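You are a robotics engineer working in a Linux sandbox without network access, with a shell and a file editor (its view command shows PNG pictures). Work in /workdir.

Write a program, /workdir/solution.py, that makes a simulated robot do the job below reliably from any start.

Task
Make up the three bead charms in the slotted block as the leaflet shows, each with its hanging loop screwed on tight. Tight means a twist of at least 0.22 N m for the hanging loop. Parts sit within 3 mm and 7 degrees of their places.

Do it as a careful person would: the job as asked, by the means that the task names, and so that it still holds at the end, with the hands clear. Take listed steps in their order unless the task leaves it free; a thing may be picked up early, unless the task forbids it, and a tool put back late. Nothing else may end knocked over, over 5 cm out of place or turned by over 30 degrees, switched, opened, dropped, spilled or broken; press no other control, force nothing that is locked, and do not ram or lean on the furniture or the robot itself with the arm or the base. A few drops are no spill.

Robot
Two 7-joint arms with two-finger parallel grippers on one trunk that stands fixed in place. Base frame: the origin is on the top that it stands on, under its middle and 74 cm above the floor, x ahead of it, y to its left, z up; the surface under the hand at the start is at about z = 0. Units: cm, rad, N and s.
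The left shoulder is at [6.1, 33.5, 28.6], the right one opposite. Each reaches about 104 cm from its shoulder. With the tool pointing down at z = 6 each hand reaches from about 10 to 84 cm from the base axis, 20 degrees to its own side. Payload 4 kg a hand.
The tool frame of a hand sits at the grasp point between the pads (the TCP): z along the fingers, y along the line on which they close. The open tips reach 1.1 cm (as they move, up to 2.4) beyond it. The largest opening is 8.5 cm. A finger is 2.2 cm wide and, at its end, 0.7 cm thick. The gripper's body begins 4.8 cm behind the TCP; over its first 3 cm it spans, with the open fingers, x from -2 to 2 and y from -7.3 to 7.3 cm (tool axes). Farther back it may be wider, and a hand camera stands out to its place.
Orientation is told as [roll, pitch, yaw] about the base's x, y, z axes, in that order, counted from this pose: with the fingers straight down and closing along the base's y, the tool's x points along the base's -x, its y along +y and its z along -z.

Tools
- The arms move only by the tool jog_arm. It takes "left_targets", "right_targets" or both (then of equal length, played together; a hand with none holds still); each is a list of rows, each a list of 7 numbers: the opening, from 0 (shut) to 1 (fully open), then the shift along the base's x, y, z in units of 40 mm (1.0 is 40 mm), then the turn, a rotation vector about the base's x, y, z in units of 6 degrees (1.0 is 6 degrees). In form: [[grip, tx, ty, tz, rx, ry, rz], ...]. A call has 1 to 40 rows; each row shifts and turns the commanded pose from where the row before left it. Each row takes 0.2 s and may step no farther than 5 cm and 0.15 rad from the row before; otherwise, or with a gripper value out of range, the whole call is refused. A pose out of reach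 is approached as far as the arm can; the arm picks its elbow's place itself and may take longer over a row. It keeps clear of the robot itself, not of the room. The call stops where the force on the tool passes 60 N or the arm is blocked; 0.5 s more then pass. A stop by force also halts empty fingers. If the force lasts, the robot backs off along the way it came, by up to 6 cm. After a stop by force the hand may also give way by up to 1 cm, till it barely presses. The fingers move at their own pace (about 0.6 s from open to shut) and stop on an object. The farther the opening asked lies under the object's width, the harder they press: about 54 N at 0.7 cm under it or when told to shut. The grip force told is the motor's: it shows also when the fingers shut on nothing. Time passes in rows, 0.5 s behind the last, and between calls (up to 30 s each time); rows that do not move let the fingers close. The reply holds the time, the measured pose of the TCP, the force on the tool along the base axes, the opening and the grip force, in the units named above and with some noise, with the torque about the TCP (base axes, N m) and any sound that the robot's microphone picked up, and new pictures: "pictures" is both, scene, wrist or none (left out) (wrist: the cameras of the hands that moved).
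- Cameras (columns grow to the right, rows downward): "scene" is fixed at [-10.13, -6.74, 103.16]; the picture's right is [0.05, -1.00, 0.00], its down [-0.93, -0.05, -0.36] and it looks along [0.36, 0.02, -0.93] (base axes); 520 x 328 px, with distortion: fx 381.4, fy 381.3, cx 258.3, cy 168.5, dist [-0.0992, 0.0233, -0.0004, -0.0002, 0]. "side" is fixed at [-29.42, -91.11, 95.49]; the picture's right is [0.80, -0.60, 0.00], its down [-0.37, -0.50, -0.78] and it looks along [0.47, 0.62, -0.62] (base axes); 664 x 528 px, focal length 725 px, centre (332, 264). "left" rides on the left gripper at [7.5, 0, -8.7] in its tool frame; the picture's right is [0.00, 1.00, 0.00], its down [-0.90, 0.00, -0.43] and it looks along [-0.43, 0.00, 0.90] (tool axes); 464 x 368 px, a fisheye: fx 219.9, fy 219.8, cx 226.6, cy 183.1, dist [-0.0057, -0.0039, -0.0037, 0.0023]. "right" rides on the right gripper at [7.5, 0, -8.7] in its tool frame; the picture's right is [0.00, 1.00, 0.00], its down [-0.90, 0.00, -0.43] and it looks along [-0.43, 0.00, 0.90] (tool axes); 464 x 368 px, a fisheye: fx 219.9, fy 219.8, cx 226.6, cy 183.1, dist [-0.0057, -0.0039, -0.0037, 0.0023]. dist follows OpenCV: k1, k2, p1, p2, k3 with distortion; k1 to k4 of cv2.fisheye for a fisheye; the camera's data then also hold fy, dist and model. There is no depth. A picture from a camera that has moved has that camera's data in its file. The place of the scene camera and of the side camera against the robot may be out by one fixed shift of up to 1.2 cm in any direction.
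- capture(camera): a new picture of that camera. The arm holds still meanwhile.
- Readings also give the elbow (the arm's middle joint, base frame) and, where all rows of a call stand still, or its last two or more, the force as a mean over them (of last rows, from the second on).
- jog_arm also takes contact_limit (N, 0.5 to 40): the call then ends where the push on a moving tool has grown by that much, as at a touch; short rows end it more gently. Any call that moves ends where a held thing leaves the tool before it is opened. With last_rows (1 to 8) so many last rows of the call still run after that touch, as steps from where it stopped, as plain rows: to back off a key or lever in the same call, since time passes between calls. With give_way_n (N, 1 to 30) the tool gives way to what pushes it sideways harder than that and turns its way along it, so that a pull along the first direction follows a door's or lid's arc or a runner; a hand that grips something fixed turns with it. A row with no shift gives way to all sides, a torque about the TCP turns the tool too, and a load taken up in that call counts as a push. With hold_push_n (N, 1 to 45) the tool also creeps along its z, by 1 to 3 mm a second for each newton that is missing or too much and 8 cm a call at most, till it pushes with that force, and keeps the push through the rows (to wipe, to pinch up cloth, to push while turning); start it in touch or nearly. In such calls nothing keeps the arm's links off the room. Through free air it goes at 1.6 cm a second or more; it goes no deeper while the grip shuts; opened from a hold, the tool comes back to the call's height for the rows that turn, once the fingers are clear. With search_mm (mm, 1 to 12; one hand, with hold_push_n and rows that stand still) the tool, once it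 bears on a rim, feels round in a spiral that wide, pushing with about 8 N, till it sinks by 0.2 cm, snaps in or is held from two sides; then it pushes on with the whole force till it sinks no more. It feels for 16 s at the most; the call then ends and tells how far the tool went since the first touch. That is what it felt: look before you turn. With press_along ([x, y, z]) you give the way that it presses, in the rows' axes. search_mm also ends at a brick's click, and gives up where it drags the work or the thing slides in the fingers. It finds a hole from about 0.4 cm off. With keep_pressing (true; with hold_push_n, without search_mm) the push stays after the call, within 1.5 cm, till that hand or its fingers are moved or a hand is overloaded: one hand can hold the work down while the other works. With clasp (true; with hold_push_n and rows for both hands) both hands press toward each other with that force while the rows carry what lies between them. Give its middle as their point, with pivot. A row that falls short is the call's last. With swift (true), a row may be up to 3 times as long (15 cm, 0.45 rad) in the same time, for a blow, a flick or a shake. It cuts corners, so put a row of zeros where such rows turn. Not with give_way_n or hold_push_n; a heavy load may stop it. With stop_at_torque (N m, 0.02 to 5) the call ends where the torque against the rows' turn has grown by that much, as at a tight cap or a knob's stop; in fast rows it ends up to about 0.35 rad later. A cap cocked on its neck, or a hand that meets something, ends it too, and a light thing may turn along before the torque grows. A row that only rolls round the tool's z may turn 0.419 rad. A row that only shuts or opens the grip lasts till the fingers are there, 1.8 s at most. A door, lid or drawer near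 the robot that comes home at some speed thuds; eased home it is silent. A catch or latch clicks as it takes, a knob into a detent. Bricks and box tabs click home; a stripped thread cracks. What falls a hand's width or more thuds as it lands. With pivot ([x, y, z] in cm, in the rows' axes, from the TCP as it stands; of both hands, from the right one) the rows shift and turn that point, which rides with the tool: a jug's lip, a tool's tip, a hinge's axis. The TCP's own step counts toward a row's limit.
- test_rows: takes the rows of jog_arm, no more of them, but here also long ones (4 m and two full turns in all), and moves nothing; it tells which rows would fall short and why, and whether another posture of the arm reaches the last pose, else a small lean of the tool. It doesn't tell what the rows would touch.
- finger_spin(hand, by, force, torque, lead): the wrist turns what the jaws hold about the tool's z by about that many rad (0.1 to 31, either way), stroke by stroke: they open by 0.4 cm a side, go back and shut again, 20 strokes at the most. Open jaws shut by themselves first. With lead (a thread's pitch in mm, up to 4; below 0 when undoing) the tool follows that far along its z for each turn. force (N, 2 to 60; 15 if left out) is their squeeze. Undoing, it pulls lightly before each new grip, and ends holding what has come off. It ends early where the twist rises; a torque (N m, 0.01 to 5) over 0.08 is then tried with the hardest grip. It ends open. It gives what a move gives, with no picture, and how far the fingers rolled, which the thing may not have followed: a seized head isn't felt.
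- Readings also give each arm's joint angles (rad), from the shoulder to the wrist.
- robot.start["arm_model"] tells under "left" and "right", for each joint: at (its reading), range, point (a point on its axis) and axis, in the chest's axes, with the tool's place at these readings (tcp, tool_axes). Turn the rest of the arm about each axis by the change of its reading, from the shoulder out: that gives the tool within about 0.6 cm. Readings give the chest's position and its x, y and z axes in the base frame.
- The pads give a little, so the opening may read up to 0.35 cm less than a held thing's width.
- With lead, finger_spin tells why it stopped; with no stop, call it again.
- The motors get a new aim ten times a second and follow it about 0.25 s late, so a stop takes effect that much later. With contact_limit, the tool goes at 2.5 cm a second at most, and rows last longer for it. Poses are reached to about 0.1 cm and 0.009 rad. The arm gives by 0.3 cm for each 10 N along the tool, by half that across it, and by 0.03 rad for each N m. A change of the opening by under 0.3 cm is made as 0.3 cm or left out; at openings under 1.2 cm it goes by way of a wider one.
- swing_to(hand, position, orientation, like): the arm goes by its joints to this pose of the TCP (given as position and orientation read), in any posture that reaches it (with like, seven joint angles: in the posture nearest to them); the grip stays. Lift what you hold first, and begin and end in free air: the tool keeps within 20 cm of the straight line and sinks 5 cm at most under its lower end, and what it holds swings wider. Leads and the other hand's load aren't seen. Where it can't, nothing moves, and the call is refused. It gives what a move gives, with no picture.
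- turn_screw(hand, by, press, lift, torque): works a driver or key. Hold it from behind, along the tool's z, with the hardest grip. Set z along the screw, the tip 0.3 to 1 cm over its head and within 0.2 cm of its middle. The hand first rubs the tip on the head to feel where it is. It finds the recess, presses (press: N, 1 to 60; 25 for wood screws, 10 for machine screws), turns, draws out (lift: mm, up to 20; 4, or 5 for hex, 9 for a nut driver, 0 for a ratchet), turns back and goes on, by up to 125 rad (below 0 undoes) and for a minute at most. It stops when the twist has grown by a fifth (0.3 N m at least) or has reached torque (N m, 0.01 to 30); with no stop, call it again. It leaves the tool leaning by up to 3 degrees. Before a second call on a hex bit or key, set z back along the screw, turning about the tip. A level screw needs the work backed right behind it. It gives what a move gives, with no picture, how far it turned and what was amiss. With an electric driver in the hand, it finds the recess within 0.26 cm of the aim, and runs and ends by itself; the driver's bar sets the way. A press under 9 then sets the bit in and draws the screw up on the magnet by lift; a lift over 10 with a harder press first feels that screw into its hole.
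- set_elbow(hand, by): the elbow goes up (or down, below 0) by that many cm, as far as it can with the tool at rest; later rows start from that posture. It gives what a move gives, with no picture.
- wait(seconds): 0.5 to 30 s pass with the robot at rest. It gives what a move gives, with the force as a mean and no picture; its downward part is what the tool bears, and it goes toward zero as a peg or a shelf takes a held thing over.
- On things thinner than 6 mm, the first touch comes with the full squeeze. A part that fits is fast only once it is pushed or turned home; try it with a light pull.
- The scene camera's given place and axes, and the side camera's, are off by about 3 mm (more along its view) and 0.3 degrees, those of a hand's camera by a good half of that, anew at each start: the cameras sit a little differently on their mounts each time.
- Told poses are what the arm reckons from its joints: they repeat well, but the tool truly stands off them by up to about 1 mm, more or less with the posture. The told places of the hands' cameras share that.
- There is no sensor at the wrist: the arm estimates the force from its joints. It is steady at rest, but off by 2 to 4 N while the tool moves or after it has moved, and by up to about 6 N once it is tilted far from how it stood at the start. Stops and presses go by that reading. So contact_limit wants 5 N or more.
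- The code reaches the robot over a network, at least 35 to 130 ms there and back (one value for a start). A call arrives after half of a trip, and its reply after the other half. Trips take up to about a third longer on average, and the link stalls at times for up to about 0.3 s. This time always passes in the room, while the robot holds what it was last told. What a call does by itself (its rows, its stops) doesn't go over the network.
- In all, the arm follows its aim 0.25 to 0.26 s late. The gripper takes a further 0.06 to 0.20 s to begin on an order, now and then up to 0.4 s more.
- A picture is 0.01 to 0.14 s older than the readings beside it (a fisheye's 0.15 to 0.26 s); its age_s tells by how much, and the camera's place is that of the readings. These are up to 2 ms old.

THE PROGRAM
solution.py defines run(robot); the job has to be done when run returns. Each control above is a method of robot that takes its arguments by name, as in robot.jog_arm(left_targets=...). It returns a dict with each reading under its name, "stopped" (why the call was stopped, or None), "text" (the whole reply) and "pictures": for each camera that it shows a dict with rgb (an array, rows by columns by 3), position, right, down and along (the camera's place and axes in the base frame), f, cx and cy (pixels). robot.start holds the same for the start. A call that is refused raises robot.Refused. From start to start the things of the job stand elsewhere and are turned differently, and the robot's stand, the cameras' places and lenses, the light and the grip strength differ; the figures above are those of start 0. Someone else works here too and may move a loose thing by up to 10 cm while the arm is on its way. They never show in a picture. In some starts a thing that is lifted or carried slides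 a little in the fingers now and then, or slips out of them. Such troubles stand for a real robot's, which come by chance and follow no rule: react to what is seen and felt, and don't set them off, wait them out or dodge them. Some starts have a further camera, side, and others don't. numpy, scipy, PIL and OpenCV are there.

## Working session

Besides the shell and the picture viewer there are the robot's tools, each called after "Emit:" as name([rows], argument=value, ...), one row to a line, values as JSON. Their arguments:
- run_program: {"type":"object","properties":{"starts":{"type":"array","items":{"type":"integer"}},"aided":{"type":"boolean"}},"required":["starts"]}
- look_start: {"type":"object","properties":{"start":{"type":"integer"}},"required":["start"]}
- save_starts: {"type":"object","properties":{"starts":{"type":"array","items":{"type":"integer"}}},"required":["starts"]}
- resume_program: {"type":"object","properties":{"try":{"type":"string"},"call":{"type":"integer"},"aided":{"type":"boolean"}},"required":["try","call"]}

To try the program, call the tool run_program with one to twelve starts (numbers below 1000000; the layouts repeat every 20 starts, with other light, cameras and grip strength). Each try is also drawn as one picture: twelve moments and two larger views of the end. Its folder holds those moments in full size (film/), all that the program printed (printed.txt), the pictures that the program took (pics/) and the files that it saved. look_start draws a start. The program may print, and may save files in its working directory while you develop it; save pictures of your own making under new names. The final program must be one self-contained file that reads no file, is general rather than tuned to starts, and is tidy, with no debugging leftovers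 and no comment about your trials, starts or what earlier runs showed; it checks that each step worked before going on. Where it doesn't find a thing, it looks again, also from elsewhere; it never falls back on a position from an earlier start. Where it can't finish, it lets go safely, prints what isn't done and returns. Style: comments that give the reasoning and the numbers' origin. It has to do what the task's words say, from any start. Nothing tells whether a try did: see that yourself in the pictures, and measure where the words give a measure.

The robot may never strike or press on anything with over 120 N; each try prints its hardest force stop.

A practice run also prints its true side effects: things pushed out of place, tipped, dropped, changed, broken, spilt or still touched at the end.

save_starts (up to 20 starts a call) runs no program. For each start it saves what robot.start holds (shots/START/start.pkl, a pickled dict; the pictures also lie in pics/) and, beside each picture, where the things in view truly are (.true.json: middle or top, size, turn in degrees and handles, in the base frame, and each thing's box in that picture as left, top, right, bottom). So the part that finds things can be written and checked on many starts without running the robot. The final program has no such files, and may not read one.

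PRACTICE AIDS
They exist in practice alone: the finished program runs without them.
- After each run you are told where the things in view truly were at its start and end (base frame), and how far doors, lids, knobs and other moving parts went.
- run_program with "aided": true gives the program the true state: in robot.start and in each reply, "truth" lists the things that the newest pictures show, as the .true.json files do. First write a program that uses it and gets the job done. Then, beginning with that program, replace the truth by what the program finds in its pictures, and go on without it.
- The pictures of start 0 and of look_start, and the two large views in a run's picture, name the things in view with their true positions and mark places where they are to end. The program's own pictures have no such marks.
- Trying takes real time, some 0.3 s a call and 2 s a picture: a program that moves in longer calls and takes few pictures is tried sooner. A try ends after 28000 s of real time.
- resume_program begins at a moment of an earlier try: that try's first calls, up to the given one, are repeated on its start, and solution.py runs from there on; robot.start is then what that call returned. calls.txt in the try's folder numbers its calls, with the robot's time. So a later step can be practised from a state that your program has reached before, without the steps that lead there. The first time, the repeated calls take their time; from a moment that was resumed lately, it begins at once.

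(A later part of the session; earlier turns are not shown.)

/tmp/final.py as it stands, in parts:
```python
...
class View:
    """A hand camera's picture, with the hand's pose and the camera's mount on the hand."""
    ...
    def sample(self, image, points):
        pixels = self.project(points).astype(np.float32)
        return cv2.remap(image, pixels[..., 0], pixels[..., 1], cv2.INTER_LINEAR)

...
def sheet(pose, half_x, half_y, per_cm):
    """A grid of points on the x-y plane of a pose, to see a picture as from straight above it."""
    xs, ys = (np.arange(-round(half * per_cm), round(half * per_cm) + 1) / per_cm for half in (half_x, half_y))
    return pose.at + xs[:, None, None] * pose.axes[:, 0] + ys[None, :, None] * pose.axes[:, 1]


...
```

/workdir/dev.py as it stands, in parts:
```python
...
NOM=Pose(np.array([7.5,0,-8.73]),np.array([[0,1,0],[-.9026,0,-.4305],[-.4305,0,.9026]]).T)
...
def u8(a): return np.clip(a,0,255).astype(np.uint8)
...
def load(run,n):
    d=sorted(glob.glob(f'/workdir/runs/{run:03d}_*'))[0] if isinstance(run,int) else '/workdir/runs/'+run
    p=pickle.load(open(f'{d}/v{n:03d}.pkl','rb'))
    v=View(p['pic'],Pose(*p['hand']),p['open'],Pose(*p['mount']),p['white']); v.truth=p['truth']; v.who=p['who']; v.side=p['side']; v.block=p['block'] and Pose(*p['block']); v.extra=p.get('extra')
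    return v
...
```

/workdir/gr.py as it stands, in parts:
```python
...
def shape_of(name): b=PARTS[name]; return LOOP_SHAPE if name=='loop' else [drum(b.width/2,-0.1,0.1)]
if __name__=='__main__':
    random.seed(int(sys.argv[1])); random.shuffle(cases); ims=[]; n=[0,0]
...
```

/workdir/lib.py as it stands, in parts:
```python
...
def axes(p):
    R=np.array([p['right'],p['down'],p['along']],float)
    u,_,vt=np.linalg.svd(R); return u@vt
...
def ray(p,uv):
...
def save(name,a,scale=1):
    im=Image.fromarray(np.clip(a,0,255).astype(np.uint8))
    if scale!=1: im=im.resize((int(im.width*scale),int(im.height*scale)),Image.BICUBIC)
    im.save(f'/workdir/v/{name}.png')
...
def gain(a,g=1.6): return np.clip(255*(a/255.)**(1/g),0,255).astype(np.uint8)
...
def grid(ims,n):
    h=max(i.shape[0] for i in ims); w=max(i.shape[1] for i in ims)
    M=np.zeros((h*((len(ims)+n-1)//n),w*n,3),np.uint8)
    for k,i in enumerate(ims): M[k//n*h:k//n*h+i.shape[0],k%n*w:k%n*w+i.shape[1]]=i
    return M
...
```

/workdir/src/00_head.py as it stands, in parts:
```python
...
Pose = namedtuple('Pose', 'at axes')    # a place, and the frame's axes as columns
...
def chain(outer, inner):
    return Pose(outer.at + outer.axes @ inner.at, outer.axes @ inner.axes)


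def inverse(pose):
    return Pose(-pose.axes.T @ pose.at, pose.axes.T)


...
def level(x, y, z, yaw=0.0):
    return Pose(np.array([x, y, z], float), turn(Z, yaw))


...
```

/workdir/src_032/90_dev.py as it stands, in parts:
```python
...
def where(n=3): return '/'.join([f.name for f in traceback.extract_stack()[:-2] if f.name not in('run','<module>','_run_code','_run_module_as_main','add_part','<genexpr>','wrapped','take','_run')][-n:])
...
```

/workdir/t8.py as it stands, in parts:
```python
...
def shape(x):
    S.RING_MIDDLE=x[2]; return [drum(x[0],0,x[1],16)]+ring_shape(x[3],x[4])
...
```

View /workdir/v/both.png

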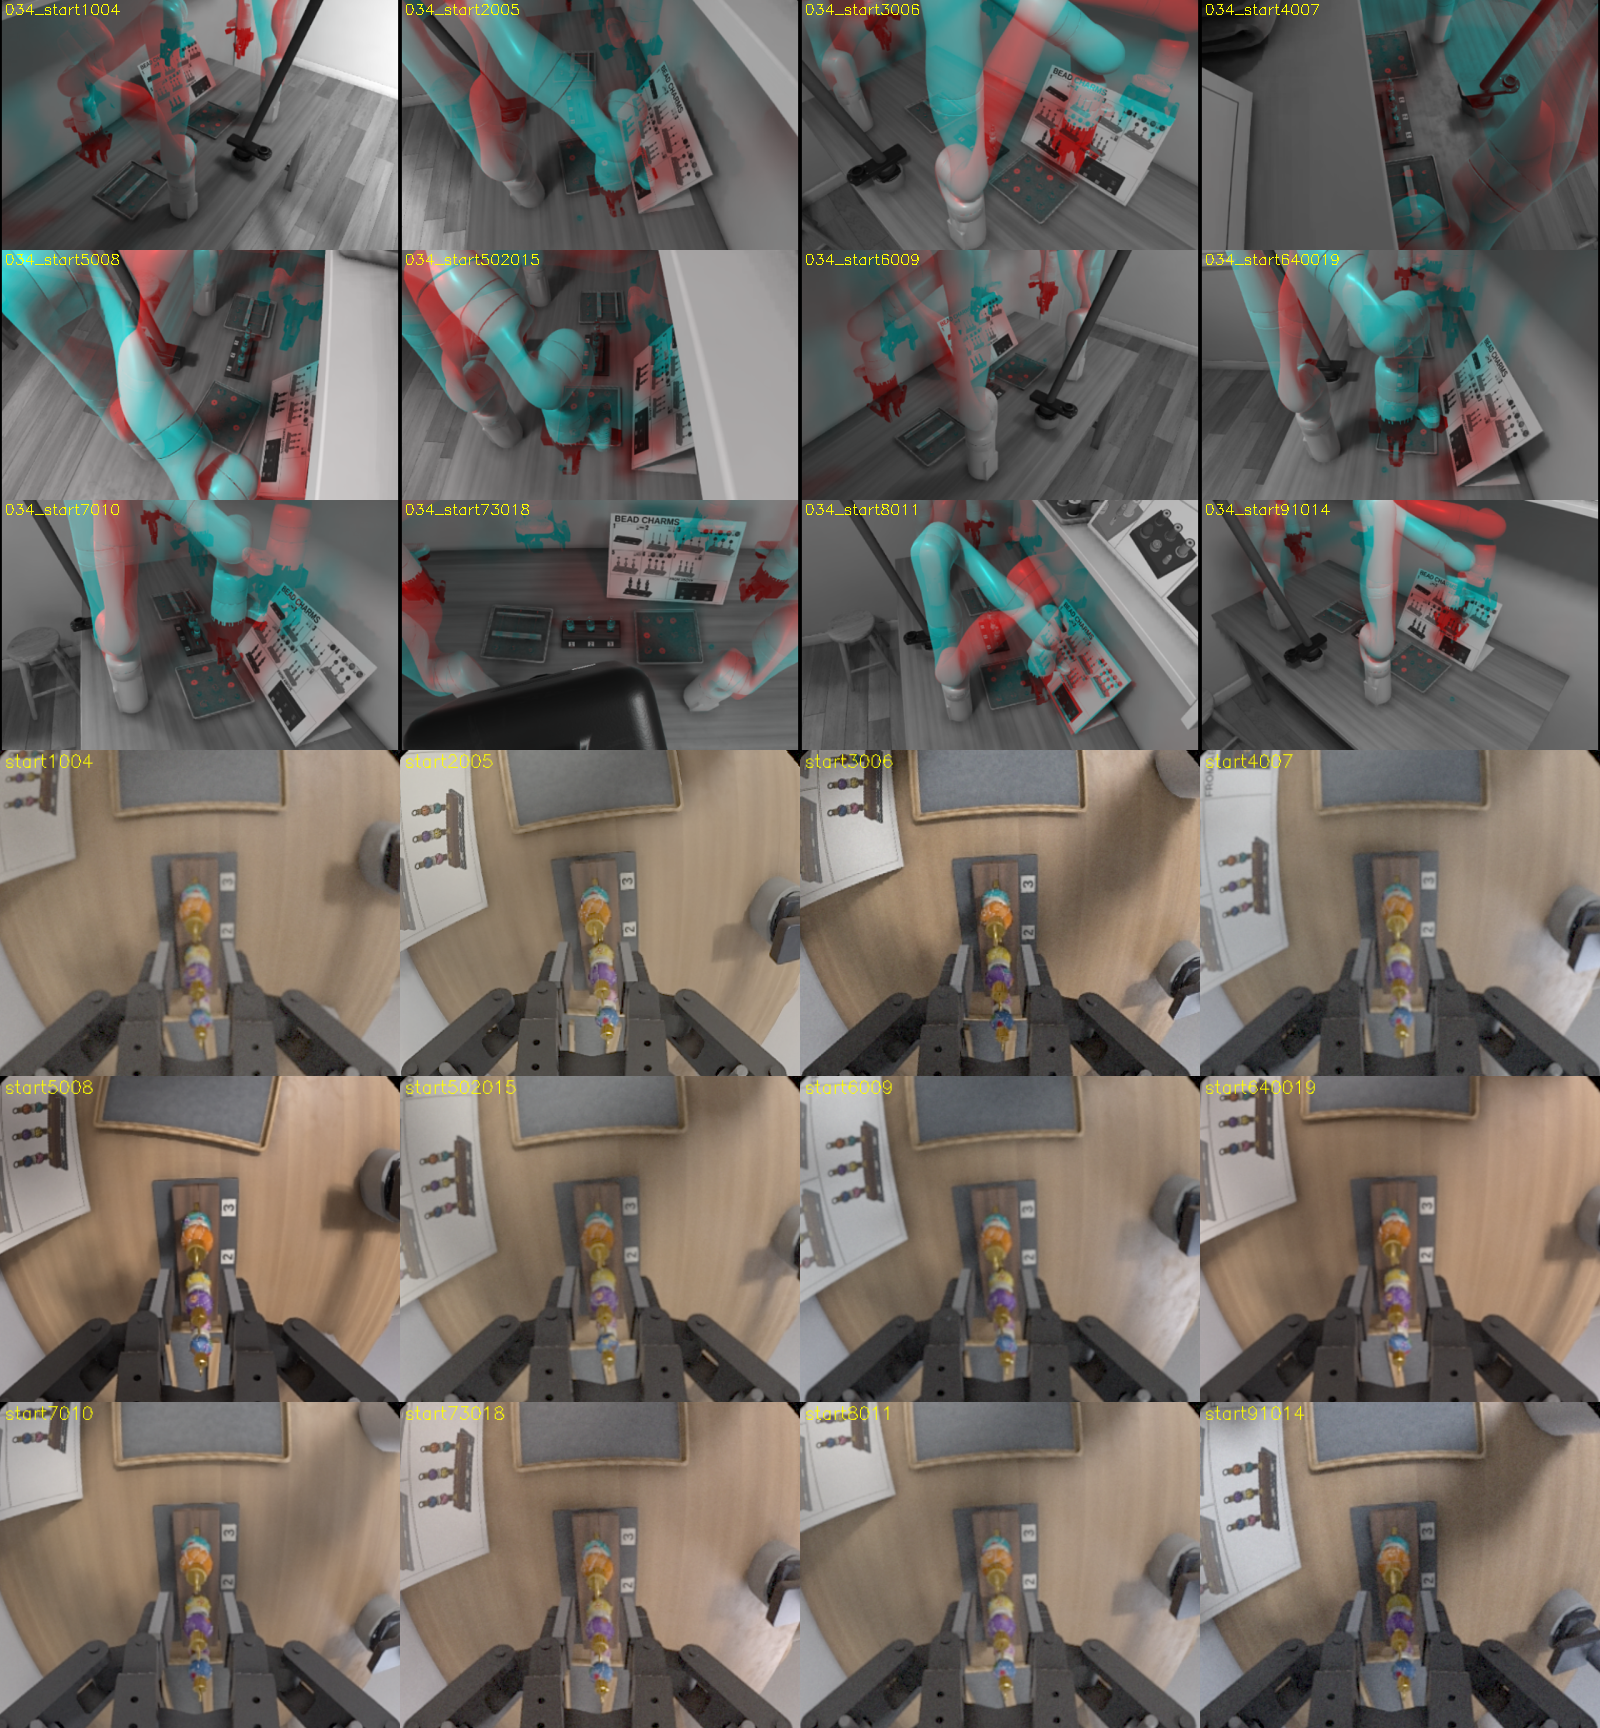

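```bash
cd /workdir; cat > t61.py <<'E'
import glob,numpy as np,cv2
from PIL import Image
from lib import save,grid,gain
f=sorted(glob.glob('runs/034_start8011/film/*')); print([x.split('/')[-1] for x in f])
fr=[np.array(Image.open(x).convert('L')) for x in f]; print(fr[0].shape)
h,w=fr[0].shape; ims=[]
for k in (7,8,9,10,11):
    im=np.dstack([fr[0],fr[k],fr[k]])[int(h*.35):,int(w*.55):int(w*.9)]
    im=cv2.resize(gain(im,1.6),(320,int(320*im.shape[0]/im.shape[1])),interpolation=cv2.INTER_CUBIC); cv2.putText(im,f[k].split('/')[-1],(4,14),0,.5,(255,255,0),1); ims.append(im)
save('a',grid(ims,5))
E
python3 t61.py; python3 - <<'E'
import glob,json,numpy as np
d='/workdir/runs/034_start8011'
T={int(l.split()[0]):l.split()[1] for l in open(d+'/calls.txt')}
for f in sorted(glob.glob(d+'/pics/*_right.json'),key=lambda p:int(p.split('/')[-1].split('_')[0]))[-16:]:
    j=json.load(open(f)); print(f.split('/')[-1],np.round(j['position'],1),np.round(j['along'],2))
E
```

```text
['00_0s.png', '01_67s.png', '02_130s.png', '03_186s.png', '04_298s.png', '05_472s.png', '06_729s.png', '07_946s.png', '08_1166s.png', '09_1365s.png', '10_1686s.png', '11_2048s.png']
(400, 640)
605_right.json [ 26.6 -24.   23.8] [-0.11 -0.42 -0.9 ]
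610_right.json [ 27.2 -32.6  14.8] [ 0.11  0.41 -0.9 ]
630_right.json [31.   6.7 23.8] [-0.3  -0.52 -0.8 ]
640_right.json [31.1  6.7 23.8] [-0.3  -0.52 -0.8 ]
645_right.json [ 26.6 -24.   24. ] [-0.11 -0.41 -0.9 ]
651_right.json [ 28.  -23.2  14.8] [-0.21  0.37 -0.9 ]
656_right.json [ 28.1 -36.3  12.7] [-0.    0.91 -0.41]
677_right.json [15.   1.  18.9] [-0.11 -0.42 -0.9 ]
687_right.json [15.   5.  23.8] [-0.11 -0.42 -0.9 ]
691_right.json [15.2  4.7 14.8] [ 0.   -0.43 -0.9 ]
694_right.json [24.2 13.9 12.3] [-0.58 -0.59 -0.57]
712_right.json [ 54.9 -56.9  19. ] [-0.41  0.11 -0.9 ]
722_right.json [ 55.  -62.9  23.8] [-0.37  0.22 -0.9 ]
726_right.json [ 55.  -62.9  14.8] [-0.37  0.22 -0.9 ]
751_right.json [31.  -1.8 25.4] [-0.28 -0.33 -0.9 ]
761_right.json [31.  -1.6 25.3] [-0.27 -0.33 -0.9 ]
```

View /workdir/v/a.png

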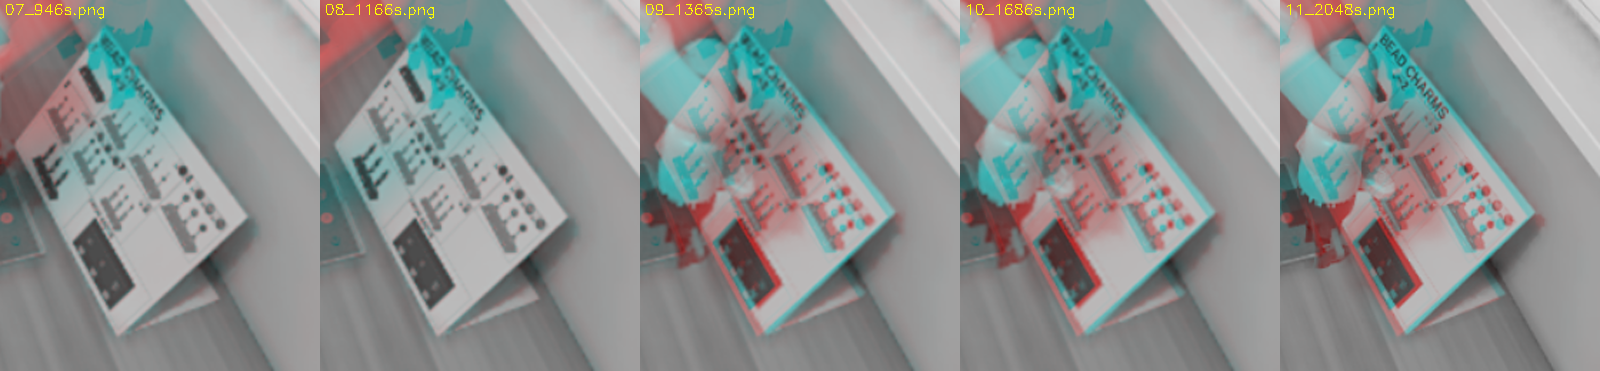

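```bash
cd /workdir; cat > t62.py <<'E'
import glob,json,sys
from dev import *
from PIL import Image
def pic(d,n):
    f=glob.glob(f'runs/{d}/pics/{n}_*.png')[0]; j=json.load(open(f[:-3]+'json')); j['rgb']=np.array(Image.open(f).convert('RGB'))
    cam=Pose(np.array(j['position']),Rotation.from_matrix(np.array([j[k] for k in('right','down','along')]).T).as_matrix())
    return View(j,chain(cam,inverse(NOM)),3.6,NOM,(1,1,1))
if __name__=='__main__':
    ims=[]
    for n in (605,645,651,656,687,712,722,751):
        v=pic('034_start8011',n); cells=sheet(level(47,-38,0),16,16,10)
        im=np.ascontiguousarray(gain(u8(v.sample(v.rgb,cells)),1.4)[::-1,::-1])
        for x in range(35,63,5): cv2.line(im,(0,(63-x)*10),(321,(63-x)*10),(0,255,0) if x%10==0 else (0,120,0),1)
        for y in range(-50,-22,5): cv2.line(im,((-22-y)*10,0),((-22-y)*10,321),(0,255,0) if y%10==0 else (0,120,0),1)
        cv2.putText(im,str(n),(4,14),0,.5,(255,255,0),1); ims.append(im)
    save('a',grid(ims,4))
E
python3 t62.py; awk '$1>=645 && $1<=761 && ($4!="jog_arm")' runs/034_start8011/calls.txt | paste -sd';' | cut -c1-1200
```

```text
651 1221.5 s swing_to;652 1226.9 s swing_to;653 1229.1 s swing_to;656 1234.8 s capture;658 1241.4 s swing_to;666 1259.5 s capture;670 1266.4 s capture;673 1272.0 s swing_to;674 1272.9 s swing_to;675 1279.1 s swing_to;689 1305.8 s swing_to;690 1310.2 s swing_to;691 1311.2 s swing_to;694 1314.3 s capture;704 1325.9 s capture;706 1331.2 s swing_to;707 1339.2 s swing_to;710 1342.9 s capture;712 1358.4 s swing_to;715 1365.6 s capture;717 1376.0 s swing_to;720 1381.9 s capture;736 1404.9 s swing_to;745 1415.8 s capture;748 1417.6 s capture
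```

View /workdir/v/a.png

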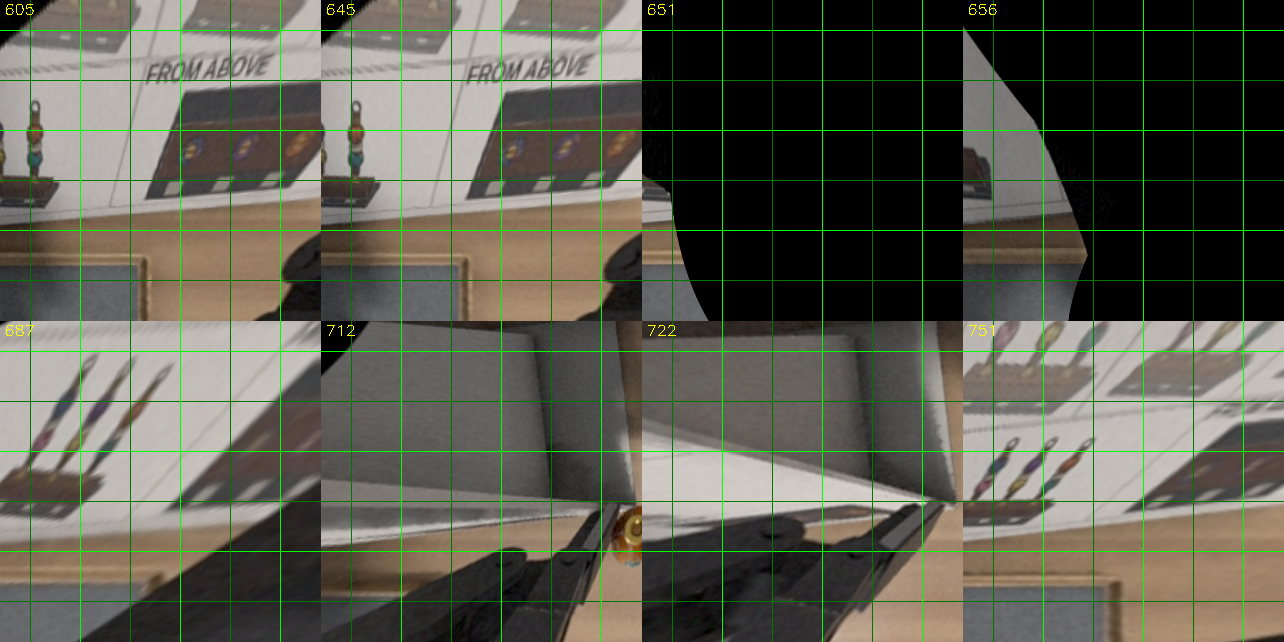

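```bash
cd /workdir; ls shots | paste -sd' '; cat lay.py | head -30; ls shots/0 shots/0/pics
```

```text
0 1 10 11 12 13 14 15 16 17 18 19 2 3 4 5 6 7 8 9
from dev import *
import json
def layout(s):
    T={}
    for f in sorted(glob.glob(f'/workdir/shots/{s}/pics/*.true.json')):
        for t in json.load(open(f))['things']: T[(t['name'],*t['centre'])]=t
    return list(T.values())
class Fake:
    def __init__(self,s): self.start=lib.start(s)
    class Refused(Exception): pass
if __name__=='__main__':
    for s in range(20):
        T=layout(s); st=lib.start(s)
        B=[t for t in T if 'bar' in t['name']]
        print(s,np.round(st['chest position'],1),[(*t['centre'][:2],t['yaw']) for t in B],[tuple(t['centre'][:2]) for t in T if 'loop' in t['name']],{t['name'] for t in T}-{'charm bar','dark wooden bead','confetti bead','spacer disc','hanging loop'})
shots/0:
pics
start.pkl

shots/0/pics:
000_left.json
000_left.png
000_left.true.json
000_right.json
000_right.png
000_right.true.json
000_scene.json
000_scene.png
000_scene.true.json
000_side.json
000_side.png
000_side.true.json
```

```bash
cd /workdir; cat > t63.py <<'E'
import glob,json
from dev import *
from PIL import Image
from t62 import pic
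BL={0:(27.7,1),1:(32.7,-9),2:(37.7,1),3:(37.7,1),4:(27.7,11),5:(27.7,1),6:(32.7,-9),7:(27.7,1),8:(27.7,11),9:(27.7,6),10:(32.7,-9),11:(27.7,1),12:(27.7,1),13:(27.7,6),14:(27.7,-9),15:(32.7,1),16:(27.7,1),17:(27.7,-4),18:(27.7,1),19:(32.7,6)}
if __name__=='__main__':
  ims=[]; K=4
  for s in range(20):
    d=f'032_start{20+s}' if s<12 else f'033_start{20+s}'
    b=np.array([*BL[s],0]); cells=sheet(level(b[0]+14,b[1]-20,0),14,45,K)
    acc=np.zeros((*cells.shape[:2],3)); best=np.full(cells.shape[:2],-9.)
    for f in sorted(glob.glob(f'runs/{d}/pics/*_right.png')+glob.glob(f'runs/{d}/pics/*_left.png')):
        n=f.split('/')[-1].split('_')[0]; j=json.load(open(f[:-3]+'json'))
        if j['position'][0]>b[0]+6 or n=='000': continue
        v=pic(d,n); ray=cells-v.camera.at; dist=np.linalg.norm(ray,axis=-1)
        cos=ray@v.camera.axes[:,2]/dist
        ok=v.sample(cv2.erode(v.clear,np.ones((25,25))),cells)*(cos>0.5)
        w=np.where(ok>0.99,-ray[...,2]/dist/dist**.3,-9); m=w>best
        acc[m]=v.sample(v.rgb,cells)[m]; best=np.maximum(best,w)
    im=np.ascontiguousarray(gain(u8(acc),1.4)[::-1,::-1])
    for x in (10,15): cv2.line(im,(0,(28-x)*K),(999,(28-x)*K),(0,255,0),1)
    for y in (6,-46): cv2.line(im,((25-y)*K,0),((25-y)*K,999),(255,0,0),1)
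    for y in range(-60,25,10): cv2.putText(im,str(y),((25-y)*K-12,108),0,.33,(255,255,255),1); cv2.line(im,((25-y)*K,90),((25-y)*K,97),(255,255,255),1)
    cv2.putText(im,str(s),(4,14),0,.5,(255,255,0),2); ims.append(im)
  save('a',grid(ims,4))
E
python3 t63.py
```

```text
(no output)
```

View /workdir/v/a.png

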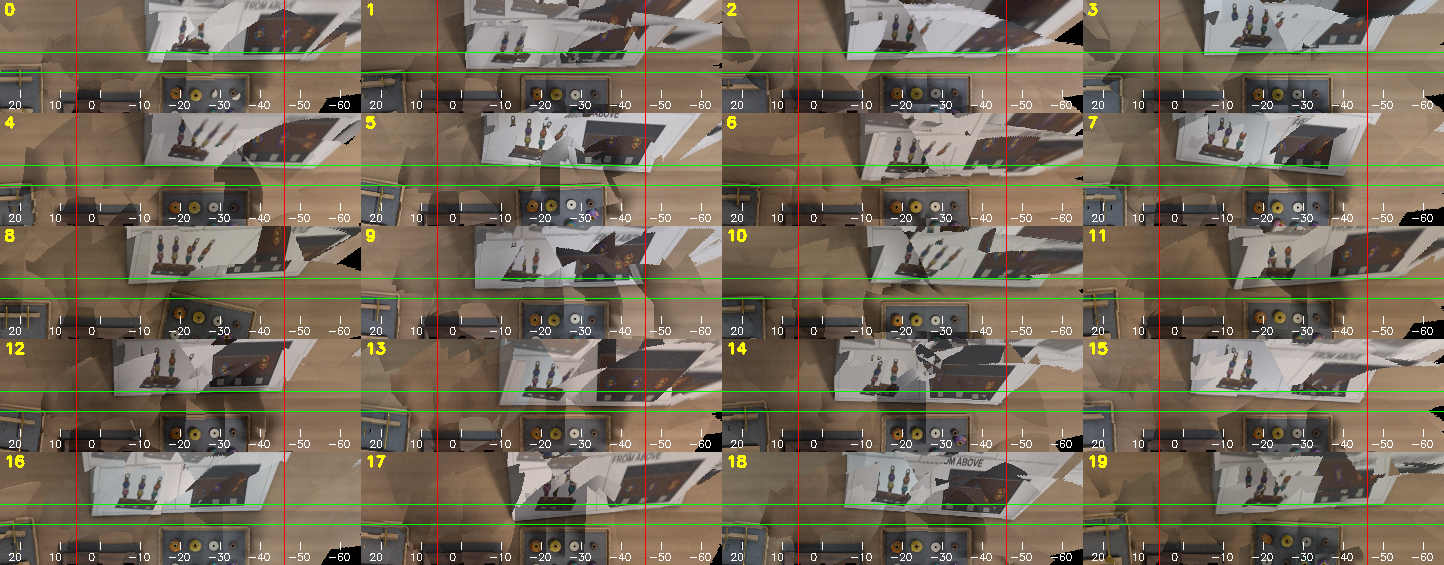

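```bash
cd /workdir; md5sum solution.py sol_033.py; wc -l src/* solution.py; cat src/60_bench.py
```

```text
cde413f9022343870ea7d8d21a168a3c  solution.py
cde413f9022343870ea7d8d21a168a3c  sol_033.py
   154 src/00_head.py
   137 src/10_view.py
    74 src/20_block.py
   182 src/30_brass.py
   150 src/40_beads.py
   187 src/50_arm.py
   192 src/60_bench.py
   401 src/65_fetch.py
   255 src/70_job.py
   111 src/90_dev.py
  1732 solution.py
  3575 total
# ---------------------------------------------------------------- getting about and looking

class Bench:
    """The two arms at the table: what stands in their way, how they get about, and the block."""

    def __init__(self, robot):
        self.robot = robot
        self.left, self.right = Arm(robot, 'left'), Arm(robot, 'right')
        self.block = None
        self.charms = [[], [], []]      # the names of the parts in each slot, from the bar up

    def other(self, arm):
        return self.right if arm is self.left else self.left

    def seat(self, arm, slot):
        """The pose of a bar that stands in a slot."""
        return chain(arm.block, level(0, SLOT_Y[slot], SLOT_FLOOR))

    def stack_top(self, slot):
        return SLOT_FLOOR + COLLAR_TOP + sum(PARTS[name].height for name in self.charms[slot][1:5])

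    def obstacles(self, arm, beside):
        """Balls (x, y, z, radius) round the robot's mast and bases, the resting arm and the charms."""
        balls = [(1.6 - 0.23 * z, 0, z, 6.5 if z < 15 else 4) for z in range(2, 60, 4)]
        balls += [(6, y, z, 5.5) for y in (-33, 33) for z in range(2, 30, 4)]
        balls += [(*self.other(arm).shoulder[:2], z, 9) for z in range(30, 60, 5)]
        balls += [(*self.other(arm).home.at[:2], z, 9) for z in range(28, 60, 6)]
        for slot, charm in enumerate(self.charms):
            if charm and slot != beside:
                (x, y, _), top = self.seat(arm, slot).at, self.stack_top(slot)
                tip, thick = (ROD_TIP + 1.6, 0.8) if 'loop' in charm else (ROD_TIP, ROD_RADIUS)
                balls += [(x, y, z, BIG.width / 2 if z < top - 1 else thick) for z in np.arange(tip, 2, -0.7)]
        return np.array(balls)

    def clearance(self, arm, pose, opening, beside=None):
        """The hand's least distance from all that is known to be there, but the charm in slot `beside`."""
        boxes, balls = hand_boxes(opening), self.obstacles(arm, beside)
        local = points_of(inverse(pose), balls[:, :3])[:, None]
        outside = np.maximum(np.maximum(boxes[:, 0] - local, local - boxes[:, 1]), 0)
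        lowest = hand_corners(pose, opening)[..., 2].min(1)
        return min((np.linalg.norm(outside, axis=-1) - balls[:, 3:]).min(), self.room(pose, opening),
                   lowest[1] - TRAY_FLOOR, lowest[2:].min() - RAIL_Z)

    def room(self, pose, opening):
        """The hand's least distance from the wall, 37 cm behind the block, and from the leaflet's stand.
        That is light, 30 cm high, and leans back by 30 degrees from a foot 11 cm or more behind the block."""
        if self.block is None:
            return np.inf
        x, y, z = (hand_corners(pose, opening) - self.block.at).T
        foot = np.array([11, 10, 10, 10, 10, 10])       # only the fingers may come right up to it
        return min(np.max([0.87 * (foot + 0.57 * z - x), y - 6, -46 - y, z - 30], axis=0).min(), 36 - x.max())

    def effort(self, arm, pose, opening, beside=None):
        """How awkward a pose is, on the scale of degrees of tilt; infinite if it will not do."""
        twist = abs(arm.posture(pose)[6])
        gap = self.clearance(arm, pose, opening, beside) if arm.reaches(pose) else 0
        # Near the last joint's end the arm has to help with its elbow.
        return 0.08 * twist + 50 * (twist > 150) + 15 * max(0.0, 1.8 - gap) if gap > 0.3 else np.inf

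    def travel(self, arm, pose):
        """Goes to a pose in free air: straight if it is near, or else over everything."""
        self.park(self.other(arm))
        top = max(arm.pose.at[2], pose.at[2], 7.0)
        start, end = at_height(arm.pose, top), at_height(pose, top)
        way = (between(start, end, share) for share in np.linspace(0, 1, 9))
        if (not arm.held and apart(start.at, end.at) < 15 and degrees_apart(start, end) < 60
                and all(self.effort(arm, hand, arm.asked) < 25 for hand in way)):
            arm.go(start, end)
            arm.descend(pose)
        else:
            self.cross(arm, pose)

    def cross(self, arm, pose):
        """Rises, swings across and comes down. A swing bows out from the shoulder; if that would
        bring the hand near the leaflet, it is drawn in first."""
        # A swing may sink on its way, so what hangs lowest starts 3.5 cm over a finished charm.
        height = 23.5 if arm.held and np.linalg.norm(arm.held.at) > 4 else 20.0
        arm.go(at_height(arm.pose, height))
        end = at_height(pose, height)
        way = map(arm.pose_at, np.linspace(arm.joints, arm.swing_joints(end), 25))
        if min(self.room(hand, arm.asked) for hand in way) < 2 or not arm.swing(end):
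            for stop in (arm.drawn_in(arm.pose), arm.drawn_in(end), end):
                if not arm.swing(stop):
                    arm.go(stop)
        arm.go(end)
        arm.descend(pose)

    def park(self, arm):
        if arm.off(arm.home) > 2:
            self.cross(arm, arm.home)

    def view_from(self, arm, point, offset):
        """Looks at a point with the camera at `offset` from it, in the easiest pose that shows it
        well. The charms are masked out of the view. Returns None if there is no such pose, or if a
        charm would be in the way."""
        eye, sight = point + offset, -offset / np.linalg.norm(offset)
        charms = [self.seat(arm, slot) for slot, charm in enumerate(self.charms) if charm]
        if any(apart(passed, point) > 1 and passed[2] < 13 and apart(passed, charm.at) < 2
               for passed in np.linspace(point, eye, 20) for charm in charms):
            return None
        options, lowest = [], LOOSE_TOP + 1.5 * bool(arm.held)
        for yaw, pitch in itertools.product(range(0, 360, 15), range(-50, 51, 10)):
            axes = tool_axes(yaw, pitch)
            pose = Pose(eye - axes @ arm.mount.at, axes)
            right, down, along = sight @ axes @ arm.mount.axes
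            above, aside = np.degrees(np.arctan2(-down, along)), np.degrees(np.arcsin(right))
            # The point must be clear of the fingers and of the picture's edge.
            if 0 <= above <= 31 and abs(aside) < 25 and tip_height(pose, arm.asked) > lowest:
                options.append((abs(pitch) + 0.5 * abs(aside) + 2 * self.effort(arm, pose, arm.asked), pose))
        pose = easiest(options)
        if pose is None:
            return None
        self.travel(arm, pose)
        view = arm.look()
        for charm in charms:
            view.hide([drum(1.6, z, z + 3.7) for z in (1.8, 5.5, 9.2)], charm)
        return view

    def view_down(self, arm, point, height):
        """Looks straight down at a point, from higher up if the arm cannot get that near."""
        views = (self.view_from(arm, point * (1, 1, 0), Z * (height + extra)) for extra in (0, 2, 5, 9, 14))
        return next(filter(None, views), None)

    def view_aslant(self, arm, point, away):
        """A view that, with one from `away`, gives the depth: as near and as much across as can be."""
        bearing = heading(point - away) if apart(point, away) > 3 else arm.easy_yaw(point) - 180
        views = (self.view_from(arm, point, turn(Z, bearing + side) @ (0.6 * height, 0, height))
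                 for height in (14, 18, 24) for side in (0, 60, -60, 120, -120, 180))
        return next(filter(None, views), None)

    def make_ready(self):
        """Both hands draw back from the leaflet and the wall, and apart, before they turn."""
        for arm in (self.right, self.left):
            arm.go(Pose(np.array([35.0, arm.pose.at[1], 27.0]), arm.pose.axes))
        for arm in sorted((self.left, self.right), key=lambda arm: -arm.sign * arm.pose.at[1]):
            arm.go(Pose(np.array([35.0, 36.0 * arm.sign, 27.0]), arm.pose.axes))
            self.park(arm)
            arm.jaws(3.5)

    def find_block(self):
        """Looks for the block between the arms, then to either side, and measures it with both."""
        for x, y, z in ((31, 2, 20), (29, -10, 18), (29, 14, 18), (31, 2, 16), (29, -22, 24), (29, 28, 24)):
            self.travel(self.left, Pose(np.array([x, y, z], float), tool_axes(180)))
            for guess in spot_block(self.left.look())[:2]:
                if (self.calibrate(self.left, guess)
                        and any(self.calibrate(self.right, self.left.block) for _ in range(2))):
                    self.block = self.left.block
                    return
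        raise Trouble('the slotted block was not found')

    def calibrate(self, arm, block):
        """Measures the block from three sides, which also tells how the camera sits on the hand."""
        sightings = []
        for turned, pitch, z in ((0, -12, 15), (-120, 0, 8), (0, 0, 8), (120, 0, 8)):
            axes = tool_axes(arm.easy_yaw(block.at) + turned, pitch)
            pose = Pose(points_of(block, (-2, 0, z)) - 3.5 * axes[:, 0], axes)
            pose = next(filter(arm.reaches, (shifted(pose, extra * Z) for extra in range(15))), None)
            if pose is None:
                return False
            (arm.go if sightings else partial(self.travel, arm))(pose)
            view = arm.look()
            pixels = measure_marks(view, block, 0.8 if sightings else 1.3)
            if not sightings:
                if len(pixels) < 4:
                    return False
                block = adjust([(view, pixels)], block, arm.mount, True)[0]
                arm.white = white_of(view, block)
            sightings.append((view, pixels))
        block, mount, misfit = adjust(sightings, block, arm.mount, False)
        if misfit > 1.2 or sum(len(pixels) for _, pixels in sightings) < 12:
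            return False
        arm.block, arm.mount = block, mount
        return True

    def follow_block(self):
        """Measures the block again, as it stands loose. One view is good to 0.1 cm, so less is left alone."""
        view = self.view_down(self.left, points_of(self.block, LABEL_X * X), 26)     # the fingers stay over the charms
        pixels = measure_marks(view, self.block, 2.5) if view else {}
        if len(pixels) >= 3:
            block, _, misfit = adjust([(view, pixels)], self.block, self.left.mount, True)
            moved = max(apart(points_of(block, y * Y), points_of(self.block, y * Y)) for y in SLOT_Y)
            if misfit < 1.2 and moved > 0.12:
                self.right.block = chain(chain(block, inverse(self.block)), self.right.block)
                self.left.block = self.block = block


def easiest(options):
    """The choice with the least effort among (effort, choice) pairs, or None if none will do."""
    effort, choice = min(options, key=lambda option: option[0], default=(np.inf, None))
    return choice if effort < np.inf else None
```

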